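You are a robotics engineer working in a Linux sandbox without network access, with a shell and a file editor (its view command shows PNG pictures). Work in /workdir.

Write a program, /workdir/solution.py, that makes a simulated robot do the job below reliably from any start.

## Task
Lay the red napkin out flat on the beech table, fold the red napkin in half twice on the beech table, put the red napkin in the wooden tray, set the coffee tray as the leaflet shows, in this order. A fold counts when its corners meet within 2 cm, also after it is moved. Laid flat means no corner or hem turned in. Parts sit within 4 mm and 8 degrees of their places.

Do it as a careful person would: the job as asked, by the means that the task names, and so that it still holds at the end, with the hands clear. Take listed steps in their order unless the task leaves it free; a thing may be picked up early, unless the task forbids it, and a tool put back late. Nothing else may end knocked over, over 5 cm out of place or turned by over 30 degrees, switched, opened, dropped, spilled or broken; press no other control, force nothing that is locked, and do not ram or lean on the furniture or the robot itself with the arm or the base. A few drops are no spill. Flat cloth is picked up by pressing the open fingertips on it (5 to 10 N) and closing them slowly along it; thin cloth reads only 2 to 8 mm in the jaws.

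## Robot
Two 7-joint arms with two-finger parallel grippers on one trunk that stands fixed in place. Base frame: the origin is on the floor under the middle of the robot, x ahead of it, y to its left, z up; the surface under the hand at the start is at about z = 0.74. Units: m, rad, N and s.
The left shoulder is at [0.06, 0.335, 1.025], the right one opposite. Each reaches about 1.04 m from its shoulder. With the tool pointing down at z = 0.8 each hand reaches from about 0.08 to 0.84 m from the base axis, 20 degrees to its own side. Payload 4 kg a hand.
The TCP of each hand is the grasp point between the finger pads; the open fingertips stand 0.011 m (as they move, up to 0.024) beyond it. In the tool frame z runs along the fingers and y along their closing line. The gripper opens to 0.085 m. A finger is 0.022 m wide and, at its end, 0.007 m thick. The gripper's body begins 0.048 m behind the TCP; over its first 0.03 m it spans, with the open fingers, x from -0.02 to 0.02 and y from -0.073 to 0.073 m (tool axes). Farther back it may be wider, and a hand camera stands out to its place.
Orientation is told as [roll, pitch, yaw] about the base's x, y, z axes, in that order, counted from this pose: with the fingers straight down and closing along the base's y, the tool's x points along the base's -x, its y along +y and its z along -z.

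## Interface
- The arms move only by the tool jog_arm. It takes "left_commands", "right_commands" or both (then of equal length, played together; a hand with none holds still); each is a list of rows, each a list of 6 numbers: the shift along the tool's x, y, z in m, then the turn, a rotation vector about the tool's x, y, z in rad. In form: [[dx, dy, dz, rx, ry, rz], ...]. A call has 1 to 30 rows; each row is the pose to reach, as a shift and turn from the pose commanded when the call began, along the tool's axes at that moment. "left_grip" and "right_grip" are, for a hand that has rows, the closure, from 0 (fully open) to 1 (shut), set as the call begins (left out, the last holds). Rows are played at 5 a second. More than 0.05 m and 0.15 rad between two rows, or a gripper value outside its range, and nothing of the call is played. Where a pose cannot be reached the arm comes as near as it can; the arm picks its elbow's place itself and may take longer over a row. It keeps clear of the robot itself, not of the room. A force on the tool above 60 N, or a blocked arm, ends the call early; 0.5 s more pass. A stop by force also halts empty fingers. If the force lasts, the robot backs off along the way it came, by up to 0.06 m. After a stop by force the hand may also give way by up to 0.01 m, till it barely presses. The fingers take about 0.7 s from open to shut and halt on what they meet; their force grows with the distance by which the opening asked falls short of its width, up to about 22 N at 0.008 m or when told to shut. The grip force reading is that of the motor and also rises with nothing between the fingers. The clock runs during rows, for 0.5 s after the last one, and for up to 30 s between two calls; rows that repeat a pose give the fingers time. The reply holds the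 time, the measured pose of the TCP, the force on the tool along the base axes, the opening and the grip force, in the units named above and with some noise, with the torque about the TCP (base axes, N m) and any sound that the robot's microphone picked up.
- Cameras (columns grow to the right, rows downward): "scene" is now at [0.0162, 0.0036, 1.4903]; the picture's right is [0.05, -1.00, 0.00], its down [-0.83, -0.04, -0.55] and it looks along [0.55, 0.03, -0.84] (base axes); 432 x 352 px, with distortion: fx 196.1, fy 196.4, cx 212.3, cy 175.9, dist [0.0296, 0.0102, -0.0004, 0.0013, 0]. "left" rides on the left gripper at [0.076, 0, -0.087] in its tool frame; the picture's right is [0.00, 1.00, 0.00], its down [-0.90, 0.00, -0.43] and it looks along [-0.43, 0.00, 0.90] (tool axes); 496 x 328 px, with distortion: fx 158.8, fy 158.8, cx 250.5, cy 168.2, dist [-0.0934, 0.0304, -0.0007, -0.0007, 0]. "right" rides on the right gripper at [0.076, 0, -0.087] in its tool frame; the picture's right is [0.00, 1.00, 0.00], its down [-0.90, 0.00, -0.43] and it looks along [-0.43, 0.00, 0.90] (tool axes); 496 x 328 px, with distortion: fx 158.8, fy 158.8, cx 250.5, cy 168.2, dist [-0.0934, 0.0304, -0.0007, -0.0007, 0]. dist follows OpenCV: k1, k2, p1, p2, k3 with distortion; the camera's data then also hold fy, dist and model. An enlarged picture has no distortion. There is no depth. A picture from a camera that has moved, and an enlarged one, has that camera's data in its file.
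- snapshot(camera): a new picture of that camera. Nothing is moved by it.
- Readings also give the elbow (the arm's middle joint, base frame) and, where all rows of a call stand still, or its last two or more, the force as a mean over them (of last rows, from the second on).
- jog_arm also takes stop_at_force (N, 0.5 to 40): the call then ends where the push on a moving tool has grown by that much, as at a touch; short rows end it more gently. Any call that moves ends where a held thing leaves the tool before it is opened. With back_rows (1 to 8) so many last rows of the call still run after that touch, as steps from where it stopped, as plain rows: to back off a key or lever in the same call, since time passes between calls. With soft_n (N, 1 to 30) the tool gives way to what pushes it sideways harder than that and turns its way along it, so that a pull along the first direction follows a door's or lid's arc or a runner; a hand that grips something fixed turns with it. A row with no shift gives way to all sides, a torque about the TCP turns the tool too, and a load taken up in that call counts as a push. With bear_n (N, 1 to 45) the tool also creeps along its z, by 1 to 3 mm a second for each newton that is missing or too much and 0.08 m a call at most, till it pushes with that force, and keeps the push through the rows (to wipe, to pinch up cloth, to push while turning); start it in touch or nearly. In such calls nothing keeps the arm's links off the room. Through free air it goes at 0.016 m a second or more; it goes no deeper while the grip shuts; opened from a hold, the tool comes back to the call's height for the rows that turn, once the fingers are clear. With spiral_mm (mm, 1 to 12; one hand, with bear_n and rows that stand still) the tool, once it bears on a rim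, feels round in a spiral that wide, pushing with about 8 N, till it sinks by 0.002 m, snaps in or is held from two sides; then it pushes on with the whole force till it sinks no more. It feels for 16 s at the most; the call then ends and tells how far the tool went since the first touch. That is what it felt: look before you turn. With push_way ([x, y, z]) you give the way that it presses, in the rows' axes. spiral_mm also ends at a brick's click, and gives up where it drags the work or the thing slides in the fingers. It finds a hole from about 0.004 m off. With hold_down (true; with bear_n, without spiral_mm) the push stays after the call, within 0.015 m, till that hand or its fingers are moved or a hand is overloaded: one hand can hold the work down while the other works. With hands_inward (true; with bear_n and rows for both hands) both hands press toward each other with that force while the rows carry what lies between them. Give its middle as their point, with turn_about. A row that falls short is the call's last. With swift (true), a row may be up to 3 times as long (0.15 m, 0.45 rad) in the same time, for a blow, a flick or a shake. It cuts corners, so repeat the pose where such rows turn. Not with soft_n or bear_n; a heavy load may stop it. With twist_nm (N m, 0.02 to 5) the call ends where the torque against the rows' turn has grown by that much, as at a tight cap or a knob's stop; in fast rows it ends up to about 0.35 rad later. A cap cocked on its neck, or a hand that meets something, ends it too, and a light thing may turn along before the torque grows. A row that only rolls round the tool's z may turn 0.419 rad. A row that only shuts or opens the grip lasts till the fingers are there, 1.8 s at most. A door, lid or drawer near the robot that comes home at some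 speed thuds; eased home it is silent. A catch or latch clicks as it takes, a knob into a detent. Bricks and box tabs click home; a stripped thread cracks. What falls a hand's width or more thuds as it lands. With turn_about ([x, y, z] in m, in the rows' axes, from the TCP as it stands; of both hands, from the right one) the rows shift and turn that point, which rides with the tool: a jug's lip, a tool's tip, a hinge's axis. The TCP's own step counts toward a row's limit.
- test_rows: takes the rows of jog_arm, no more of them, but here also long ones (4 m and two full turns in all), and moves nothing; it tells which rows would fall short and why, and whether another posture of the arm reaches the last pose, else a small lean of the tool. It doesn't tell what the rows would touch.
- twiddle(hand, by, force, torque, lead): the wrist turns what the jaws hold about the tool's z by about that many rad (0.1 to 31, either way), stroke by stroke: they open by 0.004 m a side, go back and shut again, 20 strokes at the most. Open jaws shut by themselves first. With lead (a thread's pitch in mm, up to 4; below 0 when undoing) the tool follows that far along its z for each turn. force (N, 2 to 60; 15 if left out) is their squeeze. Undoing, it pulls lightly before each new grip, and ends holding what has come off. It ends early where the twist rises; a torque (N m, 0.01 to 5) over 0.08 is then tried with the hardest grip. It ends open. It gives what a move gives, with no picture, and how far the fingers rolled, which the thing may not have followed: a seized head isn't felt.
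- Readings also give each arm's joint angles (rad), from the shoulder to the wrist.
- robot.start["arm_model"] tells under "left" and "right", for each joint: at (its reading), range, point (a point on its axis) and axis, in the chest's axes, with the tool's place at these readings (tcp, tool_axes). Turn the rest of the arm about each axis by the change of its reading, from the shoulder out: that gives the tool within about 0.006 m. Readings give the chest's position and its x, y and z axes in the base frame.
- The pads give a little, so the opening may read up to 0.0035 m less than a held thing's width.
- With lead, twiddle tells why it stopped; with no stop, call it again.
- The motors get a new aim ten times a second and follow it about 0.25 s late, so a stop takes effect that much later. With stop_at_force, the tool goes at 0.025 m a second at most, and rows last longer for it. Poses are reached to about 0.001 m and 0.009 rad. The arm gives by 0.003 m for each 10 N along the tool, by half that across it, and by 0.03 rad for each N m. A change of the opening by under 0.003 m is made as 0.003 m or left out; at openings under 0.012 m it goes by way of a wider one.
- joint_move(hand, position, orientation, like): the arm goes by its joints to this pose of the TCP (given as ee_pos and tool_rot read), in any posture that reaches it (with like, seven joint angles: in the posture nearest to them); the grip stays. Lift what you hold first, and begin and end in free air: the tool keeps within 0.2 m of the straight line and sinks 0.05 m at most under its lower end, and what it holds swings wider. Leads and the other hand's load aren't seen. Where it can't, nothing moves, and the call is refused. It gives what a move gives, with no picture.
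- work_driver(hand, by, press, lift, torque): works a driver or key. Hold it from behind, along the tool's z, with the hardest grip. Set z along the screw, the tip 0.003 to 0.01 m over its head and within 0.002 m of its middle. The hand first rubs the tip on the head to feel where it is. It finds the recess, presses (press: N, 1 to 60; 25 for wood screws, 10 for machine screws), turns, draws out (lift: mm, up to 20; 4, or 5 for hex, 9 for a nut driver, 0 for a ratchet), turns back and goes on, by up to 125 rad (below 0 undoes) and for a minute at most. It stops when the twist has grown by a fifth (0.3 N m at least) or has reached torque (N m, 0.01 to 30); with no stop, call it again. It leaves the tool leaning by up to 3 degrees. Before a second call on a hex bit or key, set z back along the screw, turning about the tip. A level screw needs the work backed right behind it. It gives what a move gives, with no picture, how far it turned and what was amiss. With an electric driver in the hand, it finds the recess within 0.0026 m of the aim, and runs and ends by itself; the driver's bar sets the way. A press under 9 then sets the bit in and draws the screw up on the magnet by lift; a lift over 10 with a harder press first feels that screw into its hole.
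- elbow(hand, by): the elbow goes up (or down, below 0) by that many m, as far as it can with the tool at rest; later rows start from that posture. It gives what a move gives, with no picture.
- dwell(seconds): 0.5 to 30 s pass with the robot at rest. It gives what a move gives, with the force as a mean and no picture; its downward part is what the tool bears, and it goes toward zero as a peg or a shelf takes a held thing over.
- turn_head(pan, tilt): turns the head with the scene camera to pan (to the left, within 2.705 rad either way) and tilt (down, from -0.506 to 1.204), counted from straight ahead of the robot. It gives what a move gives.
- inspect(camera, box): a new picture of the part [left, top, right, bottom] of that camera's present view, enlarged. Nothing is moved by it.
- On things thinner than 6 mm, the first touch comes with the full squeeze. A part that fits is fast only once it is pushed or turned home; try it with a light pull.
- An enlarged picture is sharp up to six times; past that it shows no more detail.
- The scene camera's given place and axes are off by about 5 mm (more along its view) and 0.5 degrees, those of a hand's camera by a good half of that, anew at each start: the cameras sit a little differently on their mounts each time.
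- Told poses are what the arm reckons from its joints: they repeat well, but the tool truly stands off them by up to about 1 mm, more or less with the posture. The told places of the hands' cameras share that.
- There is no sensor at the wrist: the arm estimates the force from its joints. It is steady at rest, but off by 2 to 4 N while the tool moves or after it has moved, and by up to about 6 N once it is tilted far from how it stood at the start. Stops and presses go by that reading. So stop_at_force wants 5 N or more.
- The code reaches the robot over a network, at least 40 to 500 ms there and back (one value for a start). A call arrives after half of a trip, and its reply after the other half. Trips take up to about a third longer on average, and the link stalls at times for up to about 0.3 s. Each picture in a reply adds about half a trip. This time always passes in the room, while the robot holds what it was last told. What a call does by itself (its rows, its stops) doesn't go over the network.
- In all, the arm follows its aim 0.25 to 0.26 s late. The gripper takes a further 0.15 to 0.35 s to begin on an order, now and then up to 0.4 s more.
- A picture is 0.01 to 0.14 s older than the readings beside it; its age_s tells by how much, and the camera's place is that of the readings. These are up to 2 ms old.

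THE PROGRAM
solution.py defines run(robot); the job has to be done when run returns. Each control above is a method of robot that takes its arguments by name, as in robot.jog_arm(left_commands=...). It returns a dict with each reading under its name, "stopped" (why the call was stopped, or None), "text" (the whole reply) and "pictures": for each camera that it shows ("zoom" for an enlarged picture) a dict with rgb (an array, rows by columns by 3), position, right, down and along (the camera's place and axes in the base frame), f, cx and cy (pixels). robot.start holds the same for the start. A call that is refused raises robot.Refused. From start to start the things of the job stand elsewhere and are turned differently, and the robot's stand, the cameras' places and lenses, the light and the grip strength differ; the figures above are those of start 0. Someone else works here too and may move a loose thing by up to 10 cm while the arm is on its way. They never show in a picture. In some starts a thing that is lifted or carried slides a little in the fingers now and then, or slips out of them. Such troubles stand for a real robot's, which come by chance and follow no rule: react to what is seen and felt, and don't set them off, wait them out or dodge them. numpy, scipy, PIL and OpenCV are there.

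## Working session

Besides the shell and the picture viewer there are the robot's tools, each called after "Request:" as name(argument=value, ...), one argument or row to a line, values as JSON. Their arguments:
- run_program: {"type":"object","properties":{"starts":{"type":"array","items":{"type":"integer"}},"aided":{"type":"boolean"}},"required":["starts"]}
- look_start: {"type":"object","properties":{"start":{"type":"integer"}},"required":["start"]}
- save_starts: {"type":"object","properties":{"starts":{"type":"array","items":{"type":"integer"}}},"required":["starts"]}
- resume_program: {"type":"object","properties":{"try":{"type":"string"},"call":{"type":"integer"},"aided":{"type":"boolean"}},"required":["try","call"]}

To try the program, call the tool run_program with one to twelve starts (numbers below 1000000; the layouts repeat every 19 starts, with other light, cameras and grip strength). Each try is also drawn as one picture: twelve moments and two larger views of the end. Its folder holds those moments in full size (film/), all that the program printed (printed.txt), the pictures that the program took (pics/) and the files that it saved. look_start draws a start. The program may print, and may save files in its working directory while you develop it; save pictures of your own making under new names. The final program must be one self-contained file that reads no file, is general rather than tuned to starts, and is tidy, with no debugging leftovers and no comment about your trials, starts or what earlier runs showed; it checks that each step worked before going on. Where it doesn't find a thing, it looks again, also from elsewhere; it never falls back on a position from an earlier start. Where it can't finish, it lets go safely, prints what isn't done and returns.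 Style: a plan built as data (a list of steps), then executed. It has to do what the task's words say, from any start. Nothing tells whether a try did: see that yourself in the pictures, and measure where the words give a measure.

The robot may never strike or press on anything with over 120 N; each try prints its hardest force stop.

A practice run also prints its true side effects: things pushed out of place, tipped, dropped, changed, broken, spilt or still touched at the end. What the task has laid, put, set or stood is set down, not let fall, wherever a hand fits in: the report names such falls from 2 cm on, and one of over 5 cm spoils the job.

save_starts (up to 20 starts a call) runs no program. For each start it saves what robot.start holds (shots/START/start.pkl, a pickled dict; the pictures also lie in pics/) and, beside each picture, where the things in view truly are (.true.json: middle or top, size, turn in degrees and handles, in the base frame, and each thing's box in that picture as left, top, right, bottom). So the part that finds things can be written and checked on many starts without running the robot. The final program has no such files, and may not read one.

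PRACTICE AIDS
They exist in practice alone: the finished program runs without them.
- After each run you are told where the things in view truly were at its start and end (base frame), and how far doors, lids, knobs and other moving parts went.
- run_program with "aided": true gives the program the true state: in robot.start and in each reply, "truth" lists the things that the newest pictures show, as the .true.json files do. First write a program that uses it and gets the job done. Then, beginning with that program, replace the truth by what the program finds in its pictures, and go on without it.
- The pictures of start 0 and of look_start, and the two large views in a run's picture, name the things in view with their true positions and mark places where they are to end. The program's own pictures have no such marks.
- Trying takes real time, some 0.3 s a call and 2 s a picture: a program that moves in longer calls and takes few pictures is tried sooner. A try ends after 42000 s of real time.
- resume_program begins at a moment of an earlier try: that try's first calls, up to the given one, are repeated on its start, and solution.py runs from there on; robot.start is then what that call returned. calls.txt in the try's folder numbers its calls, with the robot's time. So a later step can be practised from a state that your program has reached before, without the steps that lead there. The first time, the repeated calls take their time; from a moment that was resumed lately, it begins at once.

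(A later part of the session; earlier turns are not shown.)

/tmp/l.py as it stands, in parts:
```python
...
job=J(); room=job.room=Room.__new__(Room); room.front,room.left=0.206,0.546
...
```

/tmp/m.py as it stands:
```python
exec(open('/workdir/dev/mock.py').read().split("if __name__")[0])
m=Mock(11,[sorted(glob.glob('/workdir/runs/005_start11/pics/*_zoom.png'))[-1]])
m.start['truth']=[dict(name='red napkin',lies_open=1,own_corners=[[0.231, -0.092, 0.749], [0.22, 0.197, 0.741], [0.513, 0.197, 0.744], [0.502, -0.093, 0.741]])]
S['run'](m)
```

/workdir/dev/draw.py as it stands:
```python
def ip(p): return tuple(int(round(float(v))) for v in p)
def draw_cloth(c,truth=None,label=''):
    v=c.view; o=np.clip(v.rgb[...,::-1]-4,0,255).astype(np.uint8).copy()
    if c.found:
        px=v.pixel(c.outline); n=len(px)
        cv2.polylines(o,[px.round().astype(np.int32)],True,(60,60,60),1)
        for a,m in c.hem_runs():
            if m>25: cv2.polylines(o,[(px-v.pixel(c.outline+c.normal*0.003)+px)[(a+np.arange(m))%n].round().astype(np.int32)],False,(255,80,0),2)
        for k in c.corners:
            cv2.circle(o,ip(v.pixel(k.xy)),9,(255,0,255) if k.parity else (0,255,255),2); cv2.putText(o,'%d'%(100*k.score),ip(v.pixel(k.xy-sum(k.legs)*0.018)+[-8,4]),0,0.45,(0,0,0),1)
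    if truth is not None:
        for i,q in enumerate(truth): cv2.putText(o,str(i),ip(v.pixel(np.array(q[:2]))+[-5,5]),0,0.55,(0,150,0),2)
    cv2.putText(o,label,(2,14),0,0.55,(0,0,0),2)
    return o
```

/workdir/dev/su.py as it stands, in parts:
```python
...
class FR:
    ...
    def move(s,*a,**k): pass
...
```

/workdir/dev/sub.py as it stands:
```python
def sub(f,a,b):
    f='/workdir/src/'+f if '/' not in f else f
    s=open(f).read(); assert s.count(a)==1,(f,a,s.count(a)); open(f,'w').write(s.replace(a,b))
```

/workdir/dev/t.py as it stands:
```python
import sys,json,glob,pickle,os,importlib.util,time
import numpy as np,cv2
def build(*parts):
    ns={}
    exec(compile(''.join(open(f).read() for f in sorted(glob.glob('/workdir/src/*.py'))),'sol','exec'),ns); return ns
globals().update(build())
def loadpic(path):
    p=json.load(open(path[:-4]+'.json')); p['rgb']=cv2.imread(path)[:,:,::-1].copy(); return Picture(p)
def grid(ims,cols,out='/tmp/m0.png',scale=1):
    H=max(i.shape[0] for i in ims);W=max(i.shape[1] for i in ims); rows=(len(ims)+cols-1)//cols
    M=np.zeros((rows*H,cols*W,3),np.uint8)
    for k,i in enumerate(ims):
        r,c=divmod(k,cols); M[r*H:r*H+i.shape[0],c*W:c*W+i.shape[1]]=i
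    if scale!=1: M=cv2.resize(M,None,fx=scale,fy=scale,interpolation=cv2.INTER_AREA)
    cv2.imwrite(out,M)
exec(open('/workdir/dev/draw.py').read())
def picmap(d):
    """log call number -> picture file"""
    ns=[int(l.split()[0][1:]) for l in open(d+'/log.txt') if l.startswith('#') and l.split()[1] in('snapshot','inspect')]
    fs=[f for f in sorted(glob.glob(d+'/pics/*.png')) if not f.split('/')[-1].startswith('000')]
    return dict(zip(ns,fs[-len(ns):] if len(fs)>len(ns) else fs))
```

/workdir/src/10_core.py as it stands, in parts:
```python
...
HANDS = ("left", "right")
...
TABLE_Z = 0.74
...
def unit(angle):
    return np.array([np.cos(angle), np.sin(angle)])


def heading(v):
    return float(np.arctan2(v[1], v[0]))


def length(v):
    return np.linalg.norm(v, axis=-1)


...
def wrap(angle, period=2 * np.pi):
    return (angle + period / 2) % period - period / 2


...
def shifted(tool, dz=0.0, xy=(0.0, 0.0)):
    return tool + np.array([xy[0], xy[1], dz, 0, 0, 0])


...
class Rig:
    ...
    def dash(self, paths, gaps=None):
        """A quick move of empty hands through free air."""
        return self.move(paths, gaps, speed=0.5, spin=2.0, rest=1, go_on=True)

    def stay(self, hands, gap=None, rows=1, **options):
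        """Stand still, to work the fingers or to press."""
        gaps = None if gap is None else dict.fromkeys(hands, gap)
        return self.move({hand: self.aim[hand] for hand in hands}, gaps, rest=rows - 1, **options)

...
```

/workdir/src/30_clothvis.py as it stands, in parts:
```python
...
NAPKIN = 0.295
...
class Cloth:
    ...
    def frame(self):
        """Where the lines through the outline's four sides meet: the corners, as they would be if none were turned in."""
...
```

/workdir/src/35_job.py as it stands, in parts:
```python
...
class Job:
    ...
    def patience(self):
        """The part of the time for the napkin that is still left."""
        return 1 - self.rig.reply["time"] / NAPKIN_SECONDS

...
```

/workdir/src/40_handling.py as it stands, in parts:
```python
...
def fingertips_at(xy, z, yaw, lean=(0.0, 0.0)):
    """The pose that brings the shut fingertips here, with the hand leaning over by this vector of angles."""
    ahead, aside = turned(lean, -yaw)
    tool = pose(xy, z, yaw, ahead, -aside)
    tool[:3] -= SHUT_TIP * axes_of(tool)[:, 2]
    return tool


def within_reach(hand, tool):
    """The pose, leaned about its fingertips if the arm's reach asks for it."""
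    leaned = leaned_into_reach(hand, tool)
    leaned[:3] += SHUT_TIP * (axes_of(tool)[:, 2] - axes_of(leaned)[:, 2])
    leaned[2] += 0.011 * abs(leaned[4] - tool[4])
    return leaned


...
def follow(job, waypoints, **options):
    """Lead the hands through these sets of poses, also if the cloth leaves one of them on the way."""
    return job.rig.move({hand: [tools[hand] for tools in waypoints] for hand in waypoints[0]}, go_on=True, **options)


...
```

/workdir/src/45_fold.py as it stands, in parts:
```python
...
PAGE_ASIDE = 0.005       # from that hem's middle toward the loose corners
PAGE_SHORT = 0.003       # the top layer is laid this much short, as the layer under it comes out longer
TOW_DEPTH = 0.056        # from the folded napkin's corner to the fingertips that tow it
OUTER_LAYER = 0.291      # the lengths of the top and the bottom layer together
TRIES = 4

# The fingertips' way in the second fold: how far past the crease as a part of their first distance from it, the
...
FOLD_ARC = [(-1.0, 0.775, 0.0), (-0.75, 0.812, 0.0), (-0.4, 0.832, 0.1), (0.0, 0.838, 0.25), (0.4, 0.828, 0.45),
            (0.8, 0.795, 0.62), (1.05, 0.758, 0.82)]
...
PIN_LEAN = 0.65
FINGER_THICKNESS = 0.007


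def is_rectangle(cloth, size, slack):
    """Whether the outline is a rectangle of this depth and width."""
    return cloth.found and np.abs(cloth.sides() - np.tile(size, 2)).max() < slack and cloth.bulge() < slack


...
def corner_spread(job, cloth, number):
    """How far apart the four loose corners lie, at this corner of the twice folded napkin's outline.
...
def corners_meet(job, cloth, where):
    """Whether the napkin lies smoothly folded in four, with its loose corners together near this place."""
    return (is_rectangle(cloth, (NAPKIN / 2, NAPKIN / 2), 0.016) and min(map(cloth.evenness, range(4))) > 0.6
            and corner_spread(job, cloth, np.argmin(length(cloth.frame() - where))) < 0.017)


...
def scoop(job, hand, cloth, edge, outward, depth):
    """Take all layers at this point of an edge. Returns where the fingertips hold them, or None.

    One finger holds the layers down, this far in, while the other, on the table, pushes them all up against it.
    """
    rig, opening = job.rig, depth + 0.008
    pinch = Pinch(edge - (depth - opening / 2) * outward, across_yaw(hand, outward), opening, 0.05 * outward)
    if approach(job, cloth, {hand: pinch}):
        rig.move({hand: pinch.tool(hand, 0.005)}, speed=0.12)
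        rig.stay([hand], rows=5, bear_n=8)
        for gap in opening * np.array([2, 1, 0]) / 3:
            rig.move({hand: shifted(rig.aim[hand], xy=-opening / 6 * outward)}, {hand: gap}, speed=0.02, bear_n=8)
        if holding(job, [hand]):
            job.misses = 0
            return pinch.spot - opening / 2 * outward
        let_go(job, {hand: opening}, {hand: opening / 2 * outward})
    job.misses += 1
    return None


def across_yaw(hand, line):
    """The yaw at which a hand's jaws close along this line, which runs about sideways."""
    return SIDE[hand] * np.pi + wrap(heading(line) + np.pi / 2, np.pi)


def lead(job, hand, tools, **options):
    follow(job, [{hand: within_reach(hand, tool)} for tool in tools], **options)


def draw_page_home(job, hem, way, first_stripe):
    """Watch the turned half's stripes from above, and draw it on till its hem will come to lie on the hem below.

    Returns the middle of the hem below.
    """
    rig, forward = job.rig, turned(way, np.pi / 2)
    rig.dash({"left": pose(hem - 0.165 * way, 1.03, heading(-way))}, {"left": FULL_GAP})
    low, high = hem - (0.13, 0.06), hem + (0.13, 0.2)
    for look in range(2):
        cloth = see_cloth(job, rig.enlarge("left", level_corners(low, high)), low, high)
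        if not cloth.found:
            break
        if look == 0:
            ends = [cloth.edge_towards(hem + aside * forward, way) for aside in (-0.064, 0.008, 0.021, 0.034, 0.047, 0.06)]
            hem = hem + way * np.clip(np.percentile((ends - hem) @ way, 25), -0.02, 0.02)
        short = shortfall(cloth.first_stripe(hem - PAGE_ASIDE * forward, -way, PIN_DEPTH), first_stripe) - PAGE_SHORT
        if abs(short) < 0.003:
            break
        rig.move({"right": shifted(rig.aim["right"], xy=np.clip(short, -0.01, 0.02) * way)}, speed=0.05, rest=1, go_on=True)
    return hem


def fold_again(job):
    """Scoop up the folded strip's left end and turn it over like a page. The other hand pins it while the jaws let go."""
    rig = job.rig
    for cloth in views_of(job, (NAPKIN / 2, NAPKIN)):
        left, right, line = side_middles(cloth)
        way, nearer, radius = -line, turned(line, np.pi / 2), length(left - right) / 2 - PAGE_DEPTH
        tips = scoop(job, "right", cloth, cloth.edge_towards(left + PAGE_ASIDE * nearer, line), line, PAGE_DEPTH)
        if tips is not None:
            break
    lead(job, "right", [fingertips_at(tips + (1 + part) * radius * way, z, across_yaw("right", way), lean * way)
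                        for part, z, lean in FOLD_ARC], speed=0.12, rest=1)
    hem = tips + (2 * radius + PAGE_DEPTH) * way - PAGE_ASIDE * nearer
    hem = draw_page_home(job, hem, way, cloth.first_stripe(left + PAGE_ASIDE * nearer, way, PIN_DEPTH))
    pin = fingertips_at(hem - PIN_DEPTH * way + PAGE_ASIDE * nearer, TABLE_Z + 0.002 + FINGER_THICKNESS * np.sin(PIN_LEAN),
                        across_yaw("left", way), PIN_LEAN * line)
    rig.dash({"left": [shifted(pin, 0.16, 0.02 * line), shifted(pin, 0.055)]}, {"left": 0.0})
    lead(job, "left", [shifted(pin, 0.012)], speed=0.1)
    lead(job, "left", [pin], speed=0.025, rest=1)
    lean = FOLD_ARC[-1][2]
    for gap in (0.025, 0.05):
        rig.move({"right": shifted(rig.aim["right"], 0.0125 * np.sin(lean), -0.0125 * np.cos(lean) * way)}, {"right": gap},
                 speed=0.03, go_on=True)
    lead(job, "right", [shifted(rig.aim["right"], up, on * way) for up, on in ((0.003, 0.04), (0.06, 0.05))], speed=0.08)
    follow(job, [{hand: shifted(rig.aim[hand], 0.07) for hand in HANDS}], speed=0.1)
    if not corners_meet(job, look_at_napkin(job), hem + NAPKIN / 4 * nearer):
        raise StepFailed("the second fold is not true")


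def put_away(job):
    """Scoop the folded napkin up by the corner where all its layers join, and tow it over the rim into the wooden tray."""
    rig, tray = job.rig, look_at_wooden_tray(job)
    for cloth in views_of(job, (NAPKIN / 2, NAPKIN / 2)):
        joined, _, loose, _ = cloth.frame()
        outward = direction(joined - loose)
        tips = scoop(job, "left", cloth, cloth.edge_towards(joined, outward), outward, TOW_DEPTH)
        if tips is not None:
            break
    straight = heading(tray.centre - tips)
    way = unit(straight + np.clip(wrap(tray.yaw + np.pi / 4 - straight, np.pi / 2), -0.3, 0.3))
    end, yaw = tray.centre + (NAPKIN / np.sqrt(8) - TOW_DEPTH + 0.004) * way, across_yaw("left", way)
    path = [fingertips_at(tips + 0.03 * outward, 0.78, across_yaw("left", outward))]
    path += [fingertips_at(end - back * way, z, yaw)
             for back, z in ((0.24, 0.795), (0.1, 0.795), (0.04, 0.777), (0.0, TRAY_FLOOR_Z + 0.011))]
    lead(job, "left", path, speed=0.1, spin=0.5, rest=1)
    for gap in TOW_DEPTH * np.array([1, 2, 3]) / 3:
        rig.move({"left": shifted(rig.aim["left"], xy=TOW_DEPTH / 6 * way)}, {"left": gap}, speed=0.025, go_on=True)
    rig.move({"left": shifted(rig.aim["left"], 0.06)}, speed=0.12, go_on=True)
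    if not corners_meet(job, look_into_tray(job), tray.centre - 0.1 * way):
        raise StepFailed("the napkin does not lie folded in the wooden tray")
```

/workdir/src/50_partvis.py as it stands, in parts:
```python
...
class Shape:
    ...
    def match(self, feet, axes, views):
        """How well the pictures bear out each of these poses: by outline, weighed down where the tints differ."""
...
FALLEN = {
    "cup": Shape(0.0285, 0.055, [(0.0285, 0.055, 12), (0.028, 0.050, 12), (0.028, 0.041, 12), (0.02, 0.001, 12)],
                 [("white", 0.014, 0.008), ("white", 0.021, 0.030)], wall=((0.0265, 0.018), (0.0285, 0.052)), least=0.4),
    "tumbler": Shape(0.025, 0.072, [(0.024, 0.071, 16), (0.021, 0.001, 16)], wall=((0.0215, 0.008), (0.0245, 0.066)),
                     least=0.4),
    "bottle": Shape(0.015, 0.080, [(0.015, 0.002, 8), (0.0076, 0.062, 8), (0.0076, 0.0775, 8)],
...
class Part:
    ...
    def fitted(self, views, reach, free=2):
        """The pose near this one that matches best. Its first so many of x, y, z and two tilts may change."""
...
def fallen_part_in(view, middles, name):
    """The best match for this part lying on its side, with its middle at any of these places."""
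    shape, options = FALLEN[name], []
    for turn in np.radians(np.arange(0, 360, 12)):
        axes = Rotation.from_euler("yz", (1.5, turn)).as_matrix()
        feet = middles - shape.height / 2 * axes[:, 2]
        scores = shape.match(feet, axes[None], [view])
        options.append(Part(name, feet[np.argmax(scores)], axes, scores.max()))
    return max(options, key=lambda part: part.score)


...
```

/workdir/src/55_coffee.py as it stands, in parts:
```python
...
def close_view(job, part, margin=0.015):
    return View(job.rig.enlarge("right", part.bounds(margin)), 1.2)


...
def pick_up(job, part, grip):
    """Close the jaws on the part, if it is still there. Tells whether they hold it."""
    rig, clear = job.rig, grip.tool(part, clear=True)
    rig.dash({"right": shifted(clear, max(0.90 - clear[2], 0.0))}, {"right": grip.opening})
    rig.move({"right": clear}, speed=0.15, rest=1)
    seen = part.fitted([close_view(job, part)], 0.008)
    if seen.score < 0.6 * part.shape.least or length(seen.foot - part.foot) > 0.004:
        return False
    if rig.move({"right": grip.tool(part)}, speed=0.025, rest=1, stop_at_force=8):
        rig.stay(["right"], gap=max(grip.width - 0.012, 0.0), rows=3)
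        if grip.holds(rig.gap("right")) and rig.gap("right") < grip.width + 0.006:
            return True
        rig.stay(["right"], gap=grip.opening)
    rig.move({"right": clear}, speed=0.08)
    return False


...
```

```bash
cd /workdir; python3 - <<'E'
exec(open('/workdir/dev/t.py').read())
fs=[f'runs/038_start33/top_{t}.png' for t in 'ABCD']+[f'runs/041_start27/top_{t}.png' for t in ('B1','B3','E','F2')]
grid([cv2.imread(f) for f in fs],4)
E
ls runs/040_start20/film; sed -n '/^#16[5-9]/,/^INTO/p' runs/040_start20/log.txt | head -5 >/dev/null; grep -B16 "^INTO" runs/040_start20/log.txt | head -18 | cut -c1-140
```

```text
00_0s.png
01_22s.png
02_52s.png
03_81s.png
04_105s.png
05_133s.png
06_160s.png
07_204s.png
08_256s.png
09_321s.png
10_396s.png
11_470s.png
#256 snapshot left
  like 0.92
NEAR True {'left': [-6.0,-3.0]}
#257 jog_ 5 {} t 441.2  L [.424,.091,.76] [.05,-.01,2.36] F[1.0,0,2.0] gap 0.0644 q[.5,.7,0,1.9,0,.6,.3]
#258 jog_ 5 {'bear_n': 8} t 443.0  L [.424,.091,.759] [.05,0,2.37] F[1.0,0,7.0] gap 0.0648 q[.5,.7,0,1.9,0,.6,.3]
#259 jog_ 3 {'bear_n': 8,'left_grip': 0.5} t 444.8  L [.42,.084,.763] [.04,0,2.37] F[4.0,4.0,11.0] gap 0.0435 q[.5,.7,0,1.9,0,.5,.2]
#260 jog_ 3 {'bear_n': 8,'left_grip': 0.75} t 446.6  L [.411,.075,.765] [.06,0,2.37] F[1.0,0,9.0] gap 0.0204 q[.6,.7,0,1.9,-.1,.6,.2]
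#261 jog_ 3 {'bear_n': 8,'left_grip': 1.0} t 448.4  L [.404,.067,.766] [.05,0,2.36] F[1.0,-1.0,12.0] gap 0.0032 q[.6,.7,0,1.9,0,.5,.2]
#262 jog_ 30 {} t 455.1  L [.342,.544,.777] [0,-.01,-2.75] F[2.0,-2.0,-.0] gap 0.0032 q[-.5,.6,.2,2.2,-.2,.4,.5]
#263 jog_ 2 {'left_grip': 0.78} t 456.7  L [.339,.553,.778] [0,-.01,-2.75] F[1.0,-3.0,.0] gap 0.0192 q[-.5,.6,.2,2.2,-.2,.4,.5]
#264 jog_ 2 {'left_grip': 0.56} t 457.8  L [.336,.561,.778] [0,-.01,-2.75] F[2.0,-3.0,1.0] gap 0.0372 q[-.6,.6,.2,2.1,-.2,.4,.5]
#265 jog_ 2 {'left_grip': 0.34} t 458.9  L [.331,.57,.779] [0,-.01,-2.75] F[1.0,-4.0,2.0] gap 0.0559 q[-.6,.6,.2,2.1,-.2,.4,.6]
#266 jog_ 3 {} t 460.4  L [.332,.57,.838] [0,-.01,-2.75] F[1.0,-1.0,.0] gap 0.0559 q[-.5,.5,.3,2.1,-.2,.6,.5]
#267 jog_ 6 {'swift': True} t 463.0  L [.364,.554,1.061] [0,0,1.57] F[0,-1.0,1.0] gap 0.0559 q[-1.4,.3,-1.0,1.6,.3,1.4,1.9]
#268 snapshot left
#269 inspect left
INTO 21 call 269 t 463.0 area 0.273 hem 0.27 sides [.157,.146,.149,.173] bulge 0.022 blunt [20,4,4,6] corners [([.445,.536],.8,0),([.334,.58
TRUE 21 0.28 0.764 [[.38,.385,.763],[.393,.401,.753],[.378,.409,.76],[.377,.384,.763]] [3,16,20,23,24,25]
```

View /tmp/m0.png

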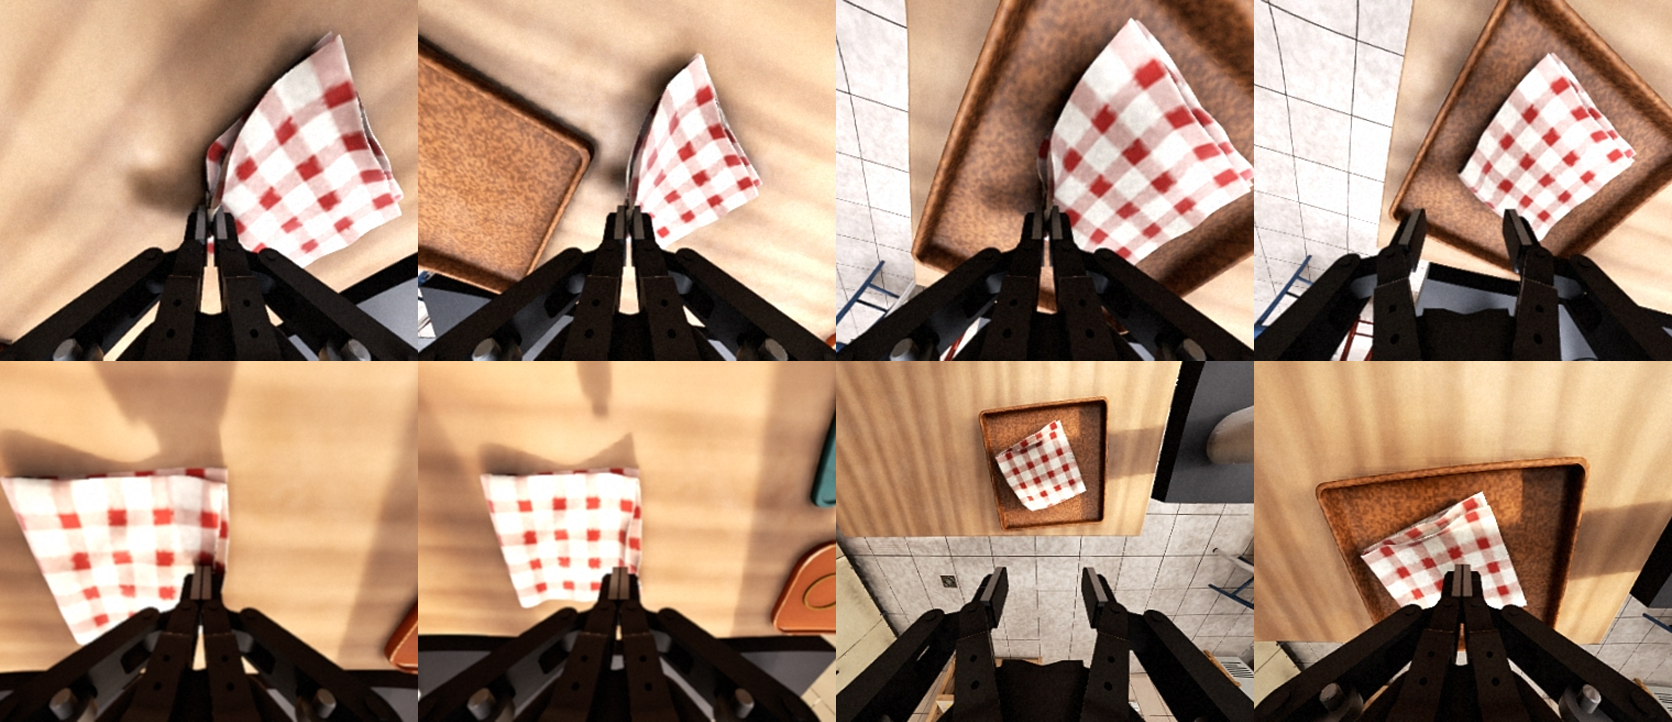

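```bash
cd /workdir; python3 - <<'E'
exec(open('dev/sub.py').read())
sub('45_fold.py','''PAGE_SHORT = 0.003       # the top layer is laid this much short, as the layer under it comes out longer
''','''PAGE_OVER = 0.002        # the turned half is laid this much long, as towing draws it back,
PAGE_SKEW = 0.004        # and this much toward the loose corners
''')
sub('45_fold.py','''first_stripe) - PAGE_SHORT''','''first_stripe) + PAGE_OVER''')
sub('45_fold.py','''    lead(job, "right", [fingertips_at(tips + (1 + part) * radius * way, z, across_yaw("right", way), lean * way)
                        for part, z, lean in FOLD_ARC], speed=0.12, rest=1)
''','''    stride, yaw = radius * way + PAGE_SKEW / 2 * nearer, across_yaw("right", way)
    lead(job, "right", [fingertips_at(tips + (1 + part) * stride, z, yaw, lean * way) for part, z, lean in FOLD_ARC],
         speed=0.12, rest=1)
''')
sub('45_fold.py','''    follow(job, [{hand: shifted(rig.aim[hand], 0.07) for hand in HANDS}], speed=0.1)
    if not corners_meet''','''    lead(job, "left", [shifted(rig.aim["left"], 0.03), shifted(rig.aim["left"], 0.08, 0.1 * line)], speed=0.15)
    lay_hem(job, hem + PAGE_ASIDE * nearer, way)
    if not corners_meet''')
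sub('45_fold.py','''def fold_again(job):''','''def lay_hem(job, hem, way):
    """Wipe down the top hem at this place, where the jaws have bent it up, and press it."""
    rig = job.rig
    path = [fingertips_at(hem - inset * way, TABLE_Z + height, across_yaw("right", way)) for inset, height in WIPE]
    rig.dash({"right": within_reach("right", shifted(path[0], 0.045))}, {"right": 0.0})
    lead(job, "right", path, speed=0.07, rest=1)
    rig.stay(["right"], rows=4, bear_n=8)
    rig.move({"right": shifted(rig.aim["right"], 0.06)}, speed=0.15, go_on=True)


def fold_again(job):''')
sub('45_fold.py','''FINGER_THICKNESS = 0.007
''','''FINGER_THICKNESS = 0.007
WIPE = [(0.065, 0.018), (0.035, 0.013), (0.016, 0.010)]     # the fingertips' distance from the hem, and their height
''')
sub('45_fold.py','''            rig.move({hand: shifted(rig.aim[hand], xy=-opening / 6 * outward)}, {hand: gap}, speed=0.02, bear_n=8)
''','''            rig.move({hand: shifted(rig.aim[hand], xy=-opening / 6 * outward)}, {hand: gap}, speed=0.02,
                     rest=0 if gap else 2, bear_n=8)
''')
sub('45_fold.py','''    straight = heading(tray.centre - tips)
    way = unit(straight + np.clip(wrap(tray.yaw + np.pi / 4 - straight, np.pi / 2), -0.3, 0.3))
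    end, yaw = tray.centre + (NAPKIN / np.sqrt(8) - TOW_DEPTH + 0.004) * way, across_yaw("left", way)
''','''    straight = heading(tray.centre - tips)
    diagonal = straight - 0.12 + wrap(tray.yaw + np.pi / 4 - straight + 0.12, np.pi / 2)
    way = unit(np.clip(straight, diagonal - 0.38, diagonal + 0.38))
    end, yaw = tray.centre + (NAPKIN / np.sqrt(8) - TOW_DEPTH + 0.009) * way, across_yaw("left", way)
''')
sub('45_fold.py','''    return (is_rectangle(cloth, (NAPKIN / 2, NAPKIN / 2), 0.016) and min(map(cloth.evenness, range(4))) > 0.6
            and corner_spread(job, cloth, np.argmin(length(cloth.frame() - where))) < 0.017)
''','''    limit = CORNER_PLAY - 0.003 * np.clip(3 * job.patience(), 0, 1)
    return (is_rectangle(cloth, (NAPKIN / 2, NAPKIN / 2), 0.016) and min(map(cloth.evenness, range(4))) > 0.6
            and corner_spread(job, cloth, np.argmin(length(cloth.frame() - where))) < limit)
''')
sub('45_fold.py','''TRIES = 4
''','''CORNER_PLAY = 0.02       # how far apart a fold's corners may lie; a margin is kept while there is time to fold anew
TRIES = 4
''')
sub('55_coffee.py','''    seen = part.fitted([close_view(job, part)], 0.008)
    if seen.score < 0.6 * part.shape.least or length(seen.foot - part.foot) > 0.004:
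''','''    seen = part if part.fallen else part.fitted([close_view(job, part)], 0.008)
    if seen.score < 0.6 * part.shape.least or length(seen.foot - part.foot) > 0.004:
''')
sub('50_partvis.py','''    """The best match for this part lying on its side, with its middle at any of these places."""
    shape, options = FALLEN[name], []
''','''    """The best match for this part lying on its side, with its middle at any of these places, the inner ones first."""
    shape, options = FALLEN[name], []
    remoteness = length(middles - middles.mean(axis=0))
''')
sub('50_partvis.py','''        scores = shape.match(feet, axes[None], [view])
''','''        scores = shape.match(feet, axes[None], [view]) * (1 - 3 * remoteness)
''')
fs=[f'runs/040_start49/top_{i:02d}.png' for i in range(1,13)]+[f'runs/040_start42/top_{i:02d}.png' for i in range(1,13)]
exec(open('/workdir/dev/t.py').read())
grid([cv2.imread(f) for f in fs if os.path.exists(f)],6,scale=0.52)
E
grep -h "^PLAN\|^LOOK\|PRINT" runs/040_start49/log.txt runs/040_start42/log.txt | cut -c1-110
```

```text
PRINT 6 s,done: find the things on the table real 36
PRINT 21 s,done: make room for the napkin real 120
LOOK 01 call 19 t 23.0 area 0.188 hem 0.11 sides [.24,.053,.197,.12] bulge 0.024 blunt [36,-1,2,6] corners []
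PLAN n 1 by_hem False way 1 turn 0.00 span 0.000 widest 0.000 cost 0.03 cpu 0.7 
LOOK 02 call 31 t 47.2 area 0.359 hem 0.25 sides [.256,.152,.331,.074] bulge 0.026 blunt [-19,1,34,13] corners
PLAN n 2 by_hem False way 1 turn -1.32 span 0.190 widest 0.290 cost 0.27 cpu 0.7 
LOOK 03 call 45 t 78.8 area 0.428 hem 0.31 sides [.144,.214,.175,.279] bulge 0.010 blunt [-2,6,2,15] corners [
PLAN n 2 by_hem False way 1 turn -.27 span 0.189 widest 0.290 cost 0.48 cpu 0.1 
LOOK 04 call 60 t 116.4 area 0.307 hem 0.39 sides [.07,.224,.163,.239] bulge 0.032 blunt [-2,-17,22,7] corners
PLAN n 2 by_hem False way 1 turn 0.60 span 0.139 widest 0.290 cost 1.19 cpu 0.2 
LOOK 05 call 75 t 152.8 area 0.279 hem 0.37 sides [.189,.147,.091,.227] bulge 0.031 blunt [26,-16,3,11] corner
PLAN n 1 by_hem False way 1 turn 0.00 span 0.000 widest 0.000 cost 0.35 cpu 0.0 
LOOK 06 call 87 t 176.0 area 0.299 hem 0.29 sides [.254,.111,.401,.09] bulge 0.046 blunt [-20,-30,17,66] corne
PLAN n 2 by_hem False way 1 turn 1.60 span 0.165 widest 0.290 cost 0.48 cpu 0.2 
LOOK 07 call 101 t 211.4 area 0.543 hem 0.49 sides [.181,.275,.274,.217] bulge 0.017 blunt [-11,2,17,-6] corne
PLAN n 2 by_hem True way -1 turn -.83 span 0.159 widest 0.290 cost 0.46 cpu 0.1 
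LOOK 08 call 115 t 242.7 area 0.686 hem 0.53 sides [.281,.214,.231,.244] bulge 0.027 blunt [3,8,-19,10] corner
PLAN n 2 by_hem False way 1 turn 1.23 span 0.228 widest 0.290 cost 0.27 cpu 0.3 
LOOK 09 call 129 t 274.2 area 0.754 hem 0.76 sides [.202,.29,.258,.291] bulge 0.016 blunt [12,4,13,-3] corners
PLAN n 2 by_hem True way -1 turn 0.36 span 0.188 widest 0.290 cost 0.74 cpu 0.1 
LOOK 10 call 143 t 301.7 area 0.795 hem 0.70 sides [.269,.254,.275,.255] bulge 0.031 blunt [19,3,2,7] corners 
PLAN n 2 by_hem True way -1 turn 1.51 span 0.183 widest 0.290 cost 0.73 cpu 0.1 
LOOK 11 call 157 t 333.4 area 0.779 hem 0.66 sides [.28,.252,.269,.248] bulge 0.017 blunt [-7,15,7,23] corners
PLAN n 2 by_hem True way 1 turn 1.65 span 0.192 widest 0.290 cost 0.85 cpu 0.1 
LOOK 12 call 173 t 377.9 area 0.853 hem 0.76 sides [.28,.254,.287,.269] bulge 0.014 blunt [3,10,10,5] corners 
PRINT time up 377.9 real 5144
PRINT bottle fallen 90 real 5453
PRINT bottle stands 0 real 5607
PRINT 24 s,done: find the things on the table real 149
PRINT 43 s,done: make room for the napkin real 255
LOOK 01 call 20 t 45.2 area 0.180 hem 0.25 sides [.206,.052,.212,.104] bulge 0.017 blunt [5,3,1,14] corners []
PLAN n 2 by_hem False way 1 turn -1.28 span 0.142 widest 0.301 cost 0.85 cpu 0.7 
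LOOK 02 call 34 t 78.0 area 0.518 hem 0.50 sides [.176,.237,.199,.256] bulge 0.015 blunt [0,14,11,5] corners [
PLAN n 2 by_hem False way 1 turn 1.16 span 0.163 widest 0.301 cost 0.55 cpu 0.4 
LOOK 03 call 48 t 109.3 area 0.380 hem 0.48 sides [.207,.281,.017,.315] bulge 0.034 blunt [30,6,0,-6] corners 
PLAN n 2 by_hem True way -1 turn -.62 span 0.216 widest 0.233 cost 0.58 cpu 0.1 
LOOK 04 call 63 t 143.9 area 0.560 hem 0.50 sides [.427,.045,.27,.332] bulge 0.044 blunt [108,-19,-17,6] corne
PLAN n 1 by_hem False way 1 turn 0.00 span 0.000 widest 0.000 cost 0.10 cpu 0.0 
LOOK 05 call 75 t 174.2 area 0.452 hem 0.46 sides [.429,.134,.242,.147] bulge 0.053 blunt [42,34,-24,-35] corn
PLAN n 2 by_hem False way 1 turn 1.63 span 0.191 widest 0.301 cost 0.43 cpu 0.5 
LOOK 06 call 89 t 209.7 area 0.550 hem 0.61 sides [.282,.254,.089,.313] bulge 0.036 blunt [39,10,-11,0] corner
PLAN n 2 by_hem False way 1 turn -.51 span 0.227 widest 0.301 cost 0.22 cpu 0.3 
LOOK 07 call 104 t 249.6 area 0.538 hem 0.83 sides [.157,.299,.159,.292] bulge 0.008 blunt [-5,8,2,9] corners 
PLAN n 2 by_hem True way 1 turn -.05 span 0.231 widest 0.233 cost 0.17 cpu 0.0 
LOOK 08 call 118 t 280.4 area 0.505 hem 0.72 sides [.15,.312,.153,.277] bulge 0.015 blunt [1,5,19,-1] corners 
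PLAN n 1 by_hem False way 1 turn 0.00 span 0.000 widest 0.000 cost 0.04 cpu 0.0 
LOOK 09 call 130 t 306.5 area 0.340 hem 0.30 sides [.217,.11,.296,.146] bulge 0.023 blunt [-6,-4,7,26] corners
PLAN n 2 by_hem False way 1 turn 0.88 span 0.208 widest 0.301 cost 0.37 cpu 0.3 
LOOK 10 call 144 t 340.2 area 0.845 hem 0.67 sides [.257,.306,.254,.264] bulge 0.040 blunt [-1,4,12,-13] corne
PLAN n 2 by_hem True way -1 turn 0.08 span 0.258 widest 0.263 cost 0.56 cpu 0.1 
LOOK 11 call 158 t 372.4 area 0.951 hem 0.84 sides [.28,.298,.28,.291] bulge 0.013 blunt [1,0,-2,-1] corners [
PRINT time up 372.4 real 5135
PRINT bottle fallen 90 real 5433
PRINT bottle stands 0 real 5653
```

View /tmp/m0.png

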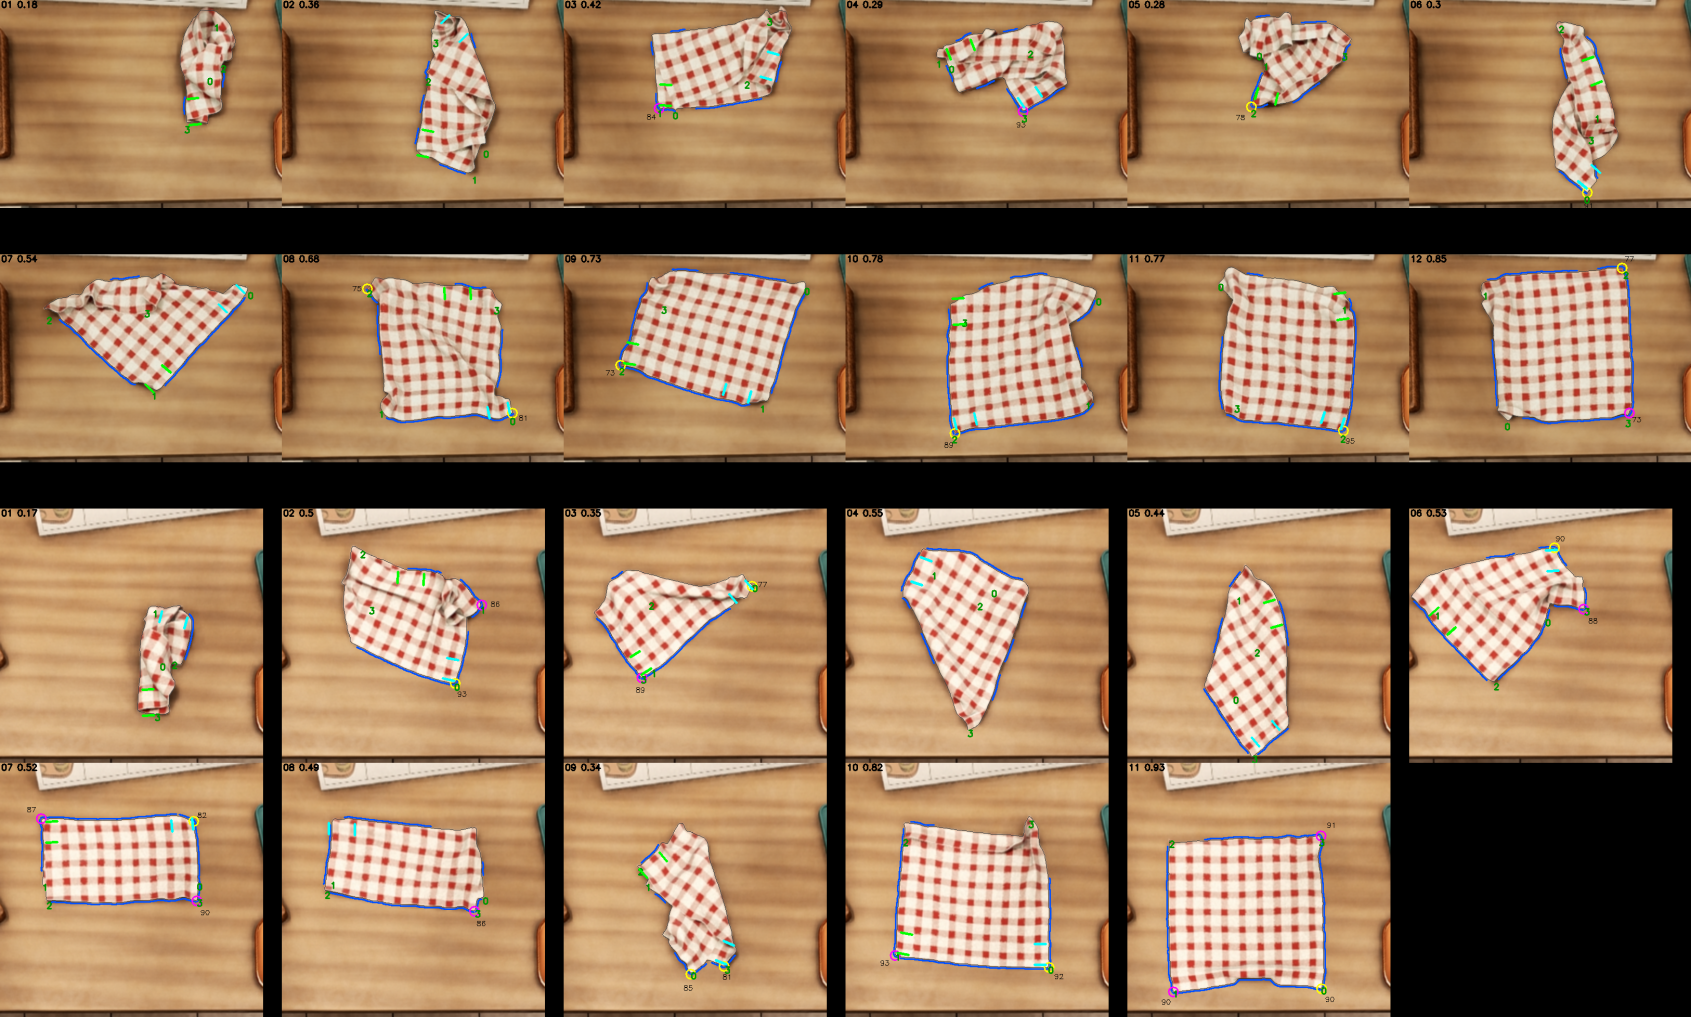

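```bash
cd /workdir; cat dev/wrapc.py; cat dev/m.py | head -60; cat dev/w1.py
```

```text
# ---- coffee logging
FULL={'saucer':'coffee saucer','cup':'guest cup','tumbler':'small water tumbler','dish':'brass sweet dish','lid':'domed dish lid','bottle':'lemon cologne bottle'}
def true_foot(k):
    t=TRUTH.get(FULL[k])
    if not t: return None
    y=np.radians(t['yaw']); return np.r_[t['centre'][:2]-0.010*unit(y)*(k=="cup"),t['foot_top_z'][0]],y,t['tilt']
def vs_truth(p):
    t=true_foot(p.name); o='%s sc%.2f tilt%.0f'%(p.name,p.score,np.degrees(p.tilt))
    if t is None: return o+' at %s turn %.0f'%(r3(p.foot,4),np.degrees(p.turn))
    return o+' err%s turn%+.0f Ttilt%s'%(r3(1000*(p.foot-t[0]),1),np.degrees(wrap(p.turn-t[1])),t[2])
def true_tray():
    t=TRUTH.get('copper coffee tray'); return t and Box(t['centre'][:2],np.radians(t['yaw']),(0.25,0.15))
_QUIET=[0]
def _wrap(name,after):
    f=globals()[name]
    def g(*a,**k):
        o=f(*a,**k); after(o,*a); return o
    globals()[name]=g
_fitted=Part.fitted
def fitted(self,views,reach,free=2):
    o=_fitted(self,views,reach,free)
    if reach!=0.002: log('  fit',len(views),free,vs_truth(o))
    return o
Part.fitted=fitted
_marks=Part.with_marks_found
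def marks(self,views):
    o=_marks(self,views); log('  marks',o and vs_truth(o)); return o
Part.with_marks_found=marks
_wrap('look_over',lambda o,job,xy: log('OVER',r3(xy),[vs_truth(p) for p in o.values()]))
_wrap('look_closely',lambda o,job,r: log('CLOSE',r.name,o and vs_truth(o),o and 'goal off %s'%r3(1000*(o.foot-place_of(job,r.name).foot),1)))
_wrap('choose_grip',lambda o,job,p,g: log('GRIP',p.name,'yaw',round(np.degrees(o[0].yaw)),'pitch',r3(o[0].pitch),'twist',r3(o[1])))
_wrap('pick_up',lambda o,job,p,g: log('PICK',p.name,o,job.rig.gap('right')))
def _tray(job):
    b=job.room.things['coffee tray']; t=true_tray(); return t and (r3(1000*(b.centre-t.centre),1),round(np.degrees(b.yaw-t.yaw),1))
_wrap('gauge_camera',lambda o,job: log('GAUGE',r3(1000*job.rig.camera_error['right'],1),_tray(job)))
_wrap('track_coffee_tray',lambda o,job: log('TRACK',o,_tray(job)))
_wrap('ring_in',lambda o,P,xy,r,reach: log('  ring',r,None if o is None else r3(1000*(o-xy),1)))
def _sight(o,job,name):
    p=job.parts[name]; log('SIGHT',name,o,_tray(job)); 
    if IN_HAND:
        v=close_view(job,p); log('  inhand expected',vs_truth(p),'score there %.2f'%p.shape.match(p.foot[None],p.axes[None],[v])[0]); p.fitted([v],0.003,5)
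_wrap('sight_place',_sight)
IN_HAND=False
def verdict():
    t=true_tray()
    for k in FULL:
        f=true_foot(k)
        if f and t:
            ring=RINGS[SEATS.get(k,(k,))[0]][0]
            print(k,r3(1000*(t.local(f[0][:2])-ring),1),f[0][2],round(np.degrees(wrap(f[1]-t.yaw))),f[2],end='; ')
import sys; sys.path.insert(0,'/workdir/dev')
import mock,glob,numpy as np
n=int(sys.argv[1]); naps=[sorted(glob.glob(f'/workdir/runs/{a}/pics/*_zoom.png'))[int(b)] for a,b in (x.split(':') for x in sys.argv[2:])]
m=mock.Mock(n,naps); mock.S['TRUTH'].update(m.T); mock.S['run'](m)


import builtins as _b
_SHORT={'find the things on the table':'survey','make room for the napkin':'room','lay the napkin out flat':'flat','fold the napkin in half':'fold1','fold the napkin in half again':'fold2','put the napkin in the wooden tray':'tray','slide the wooden tray back to its place':'back'}
def print(*a,**k):
    s=' '.join(map(str,a)); log('PRINT',s)
    m=re.match(r'(\d+) s, done: (.*)',s)
    if m:
        w=_SHORT.get(m[2]); n=TRUTH.get('red napkin')
        if w=='flat': LIMIT[0]=max(LIMIT[0],int(m[1])+130); _b.print('flat',m[1],n and n['lies_open'],end='; ')
        elif w=='fold1': _b.print(w,n and apart()[:2],end='; ')
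        elif w in('fold2','tray'): _b.print(w,m[1],n and apart()[-1],end='; ')
        elif m[2].startswith('take the hands'): _b.print('end',m[1],end='; ')
    else:
        if 'could not' in s: LIMIT[0]=FLAT_LIMIT
        _b.print(s,**{'end':'; ',**k})
FLAT_LIMIT=400
def run(robot):
    job=Job(Spy(robot)); log('START',_time.time()); LIMIT[0]=FLAT_LIMIT
    cut=PLAN.index(RETURN_TRAY)
    try:
        work_through(job,PLAN[:cut])
    except TimeUp: print('time up')
    except Exception: log(_tb.format_exc()); print(_tb.format_exc()[-300:])
    log('MID',_time.time(),job.rig.reply['time'])
    try:
        job.park(); work_through(job,PLAN[cut:])
        stand_over(job,job.room.things['coffee tray'].centre,0.98); job.rig.snapshot('right'); verdict(); job.park()
    except Exception: log(_tb.format_exc()); print(_tb.format_exc()[-300:])
    log('END',_time.time())
```

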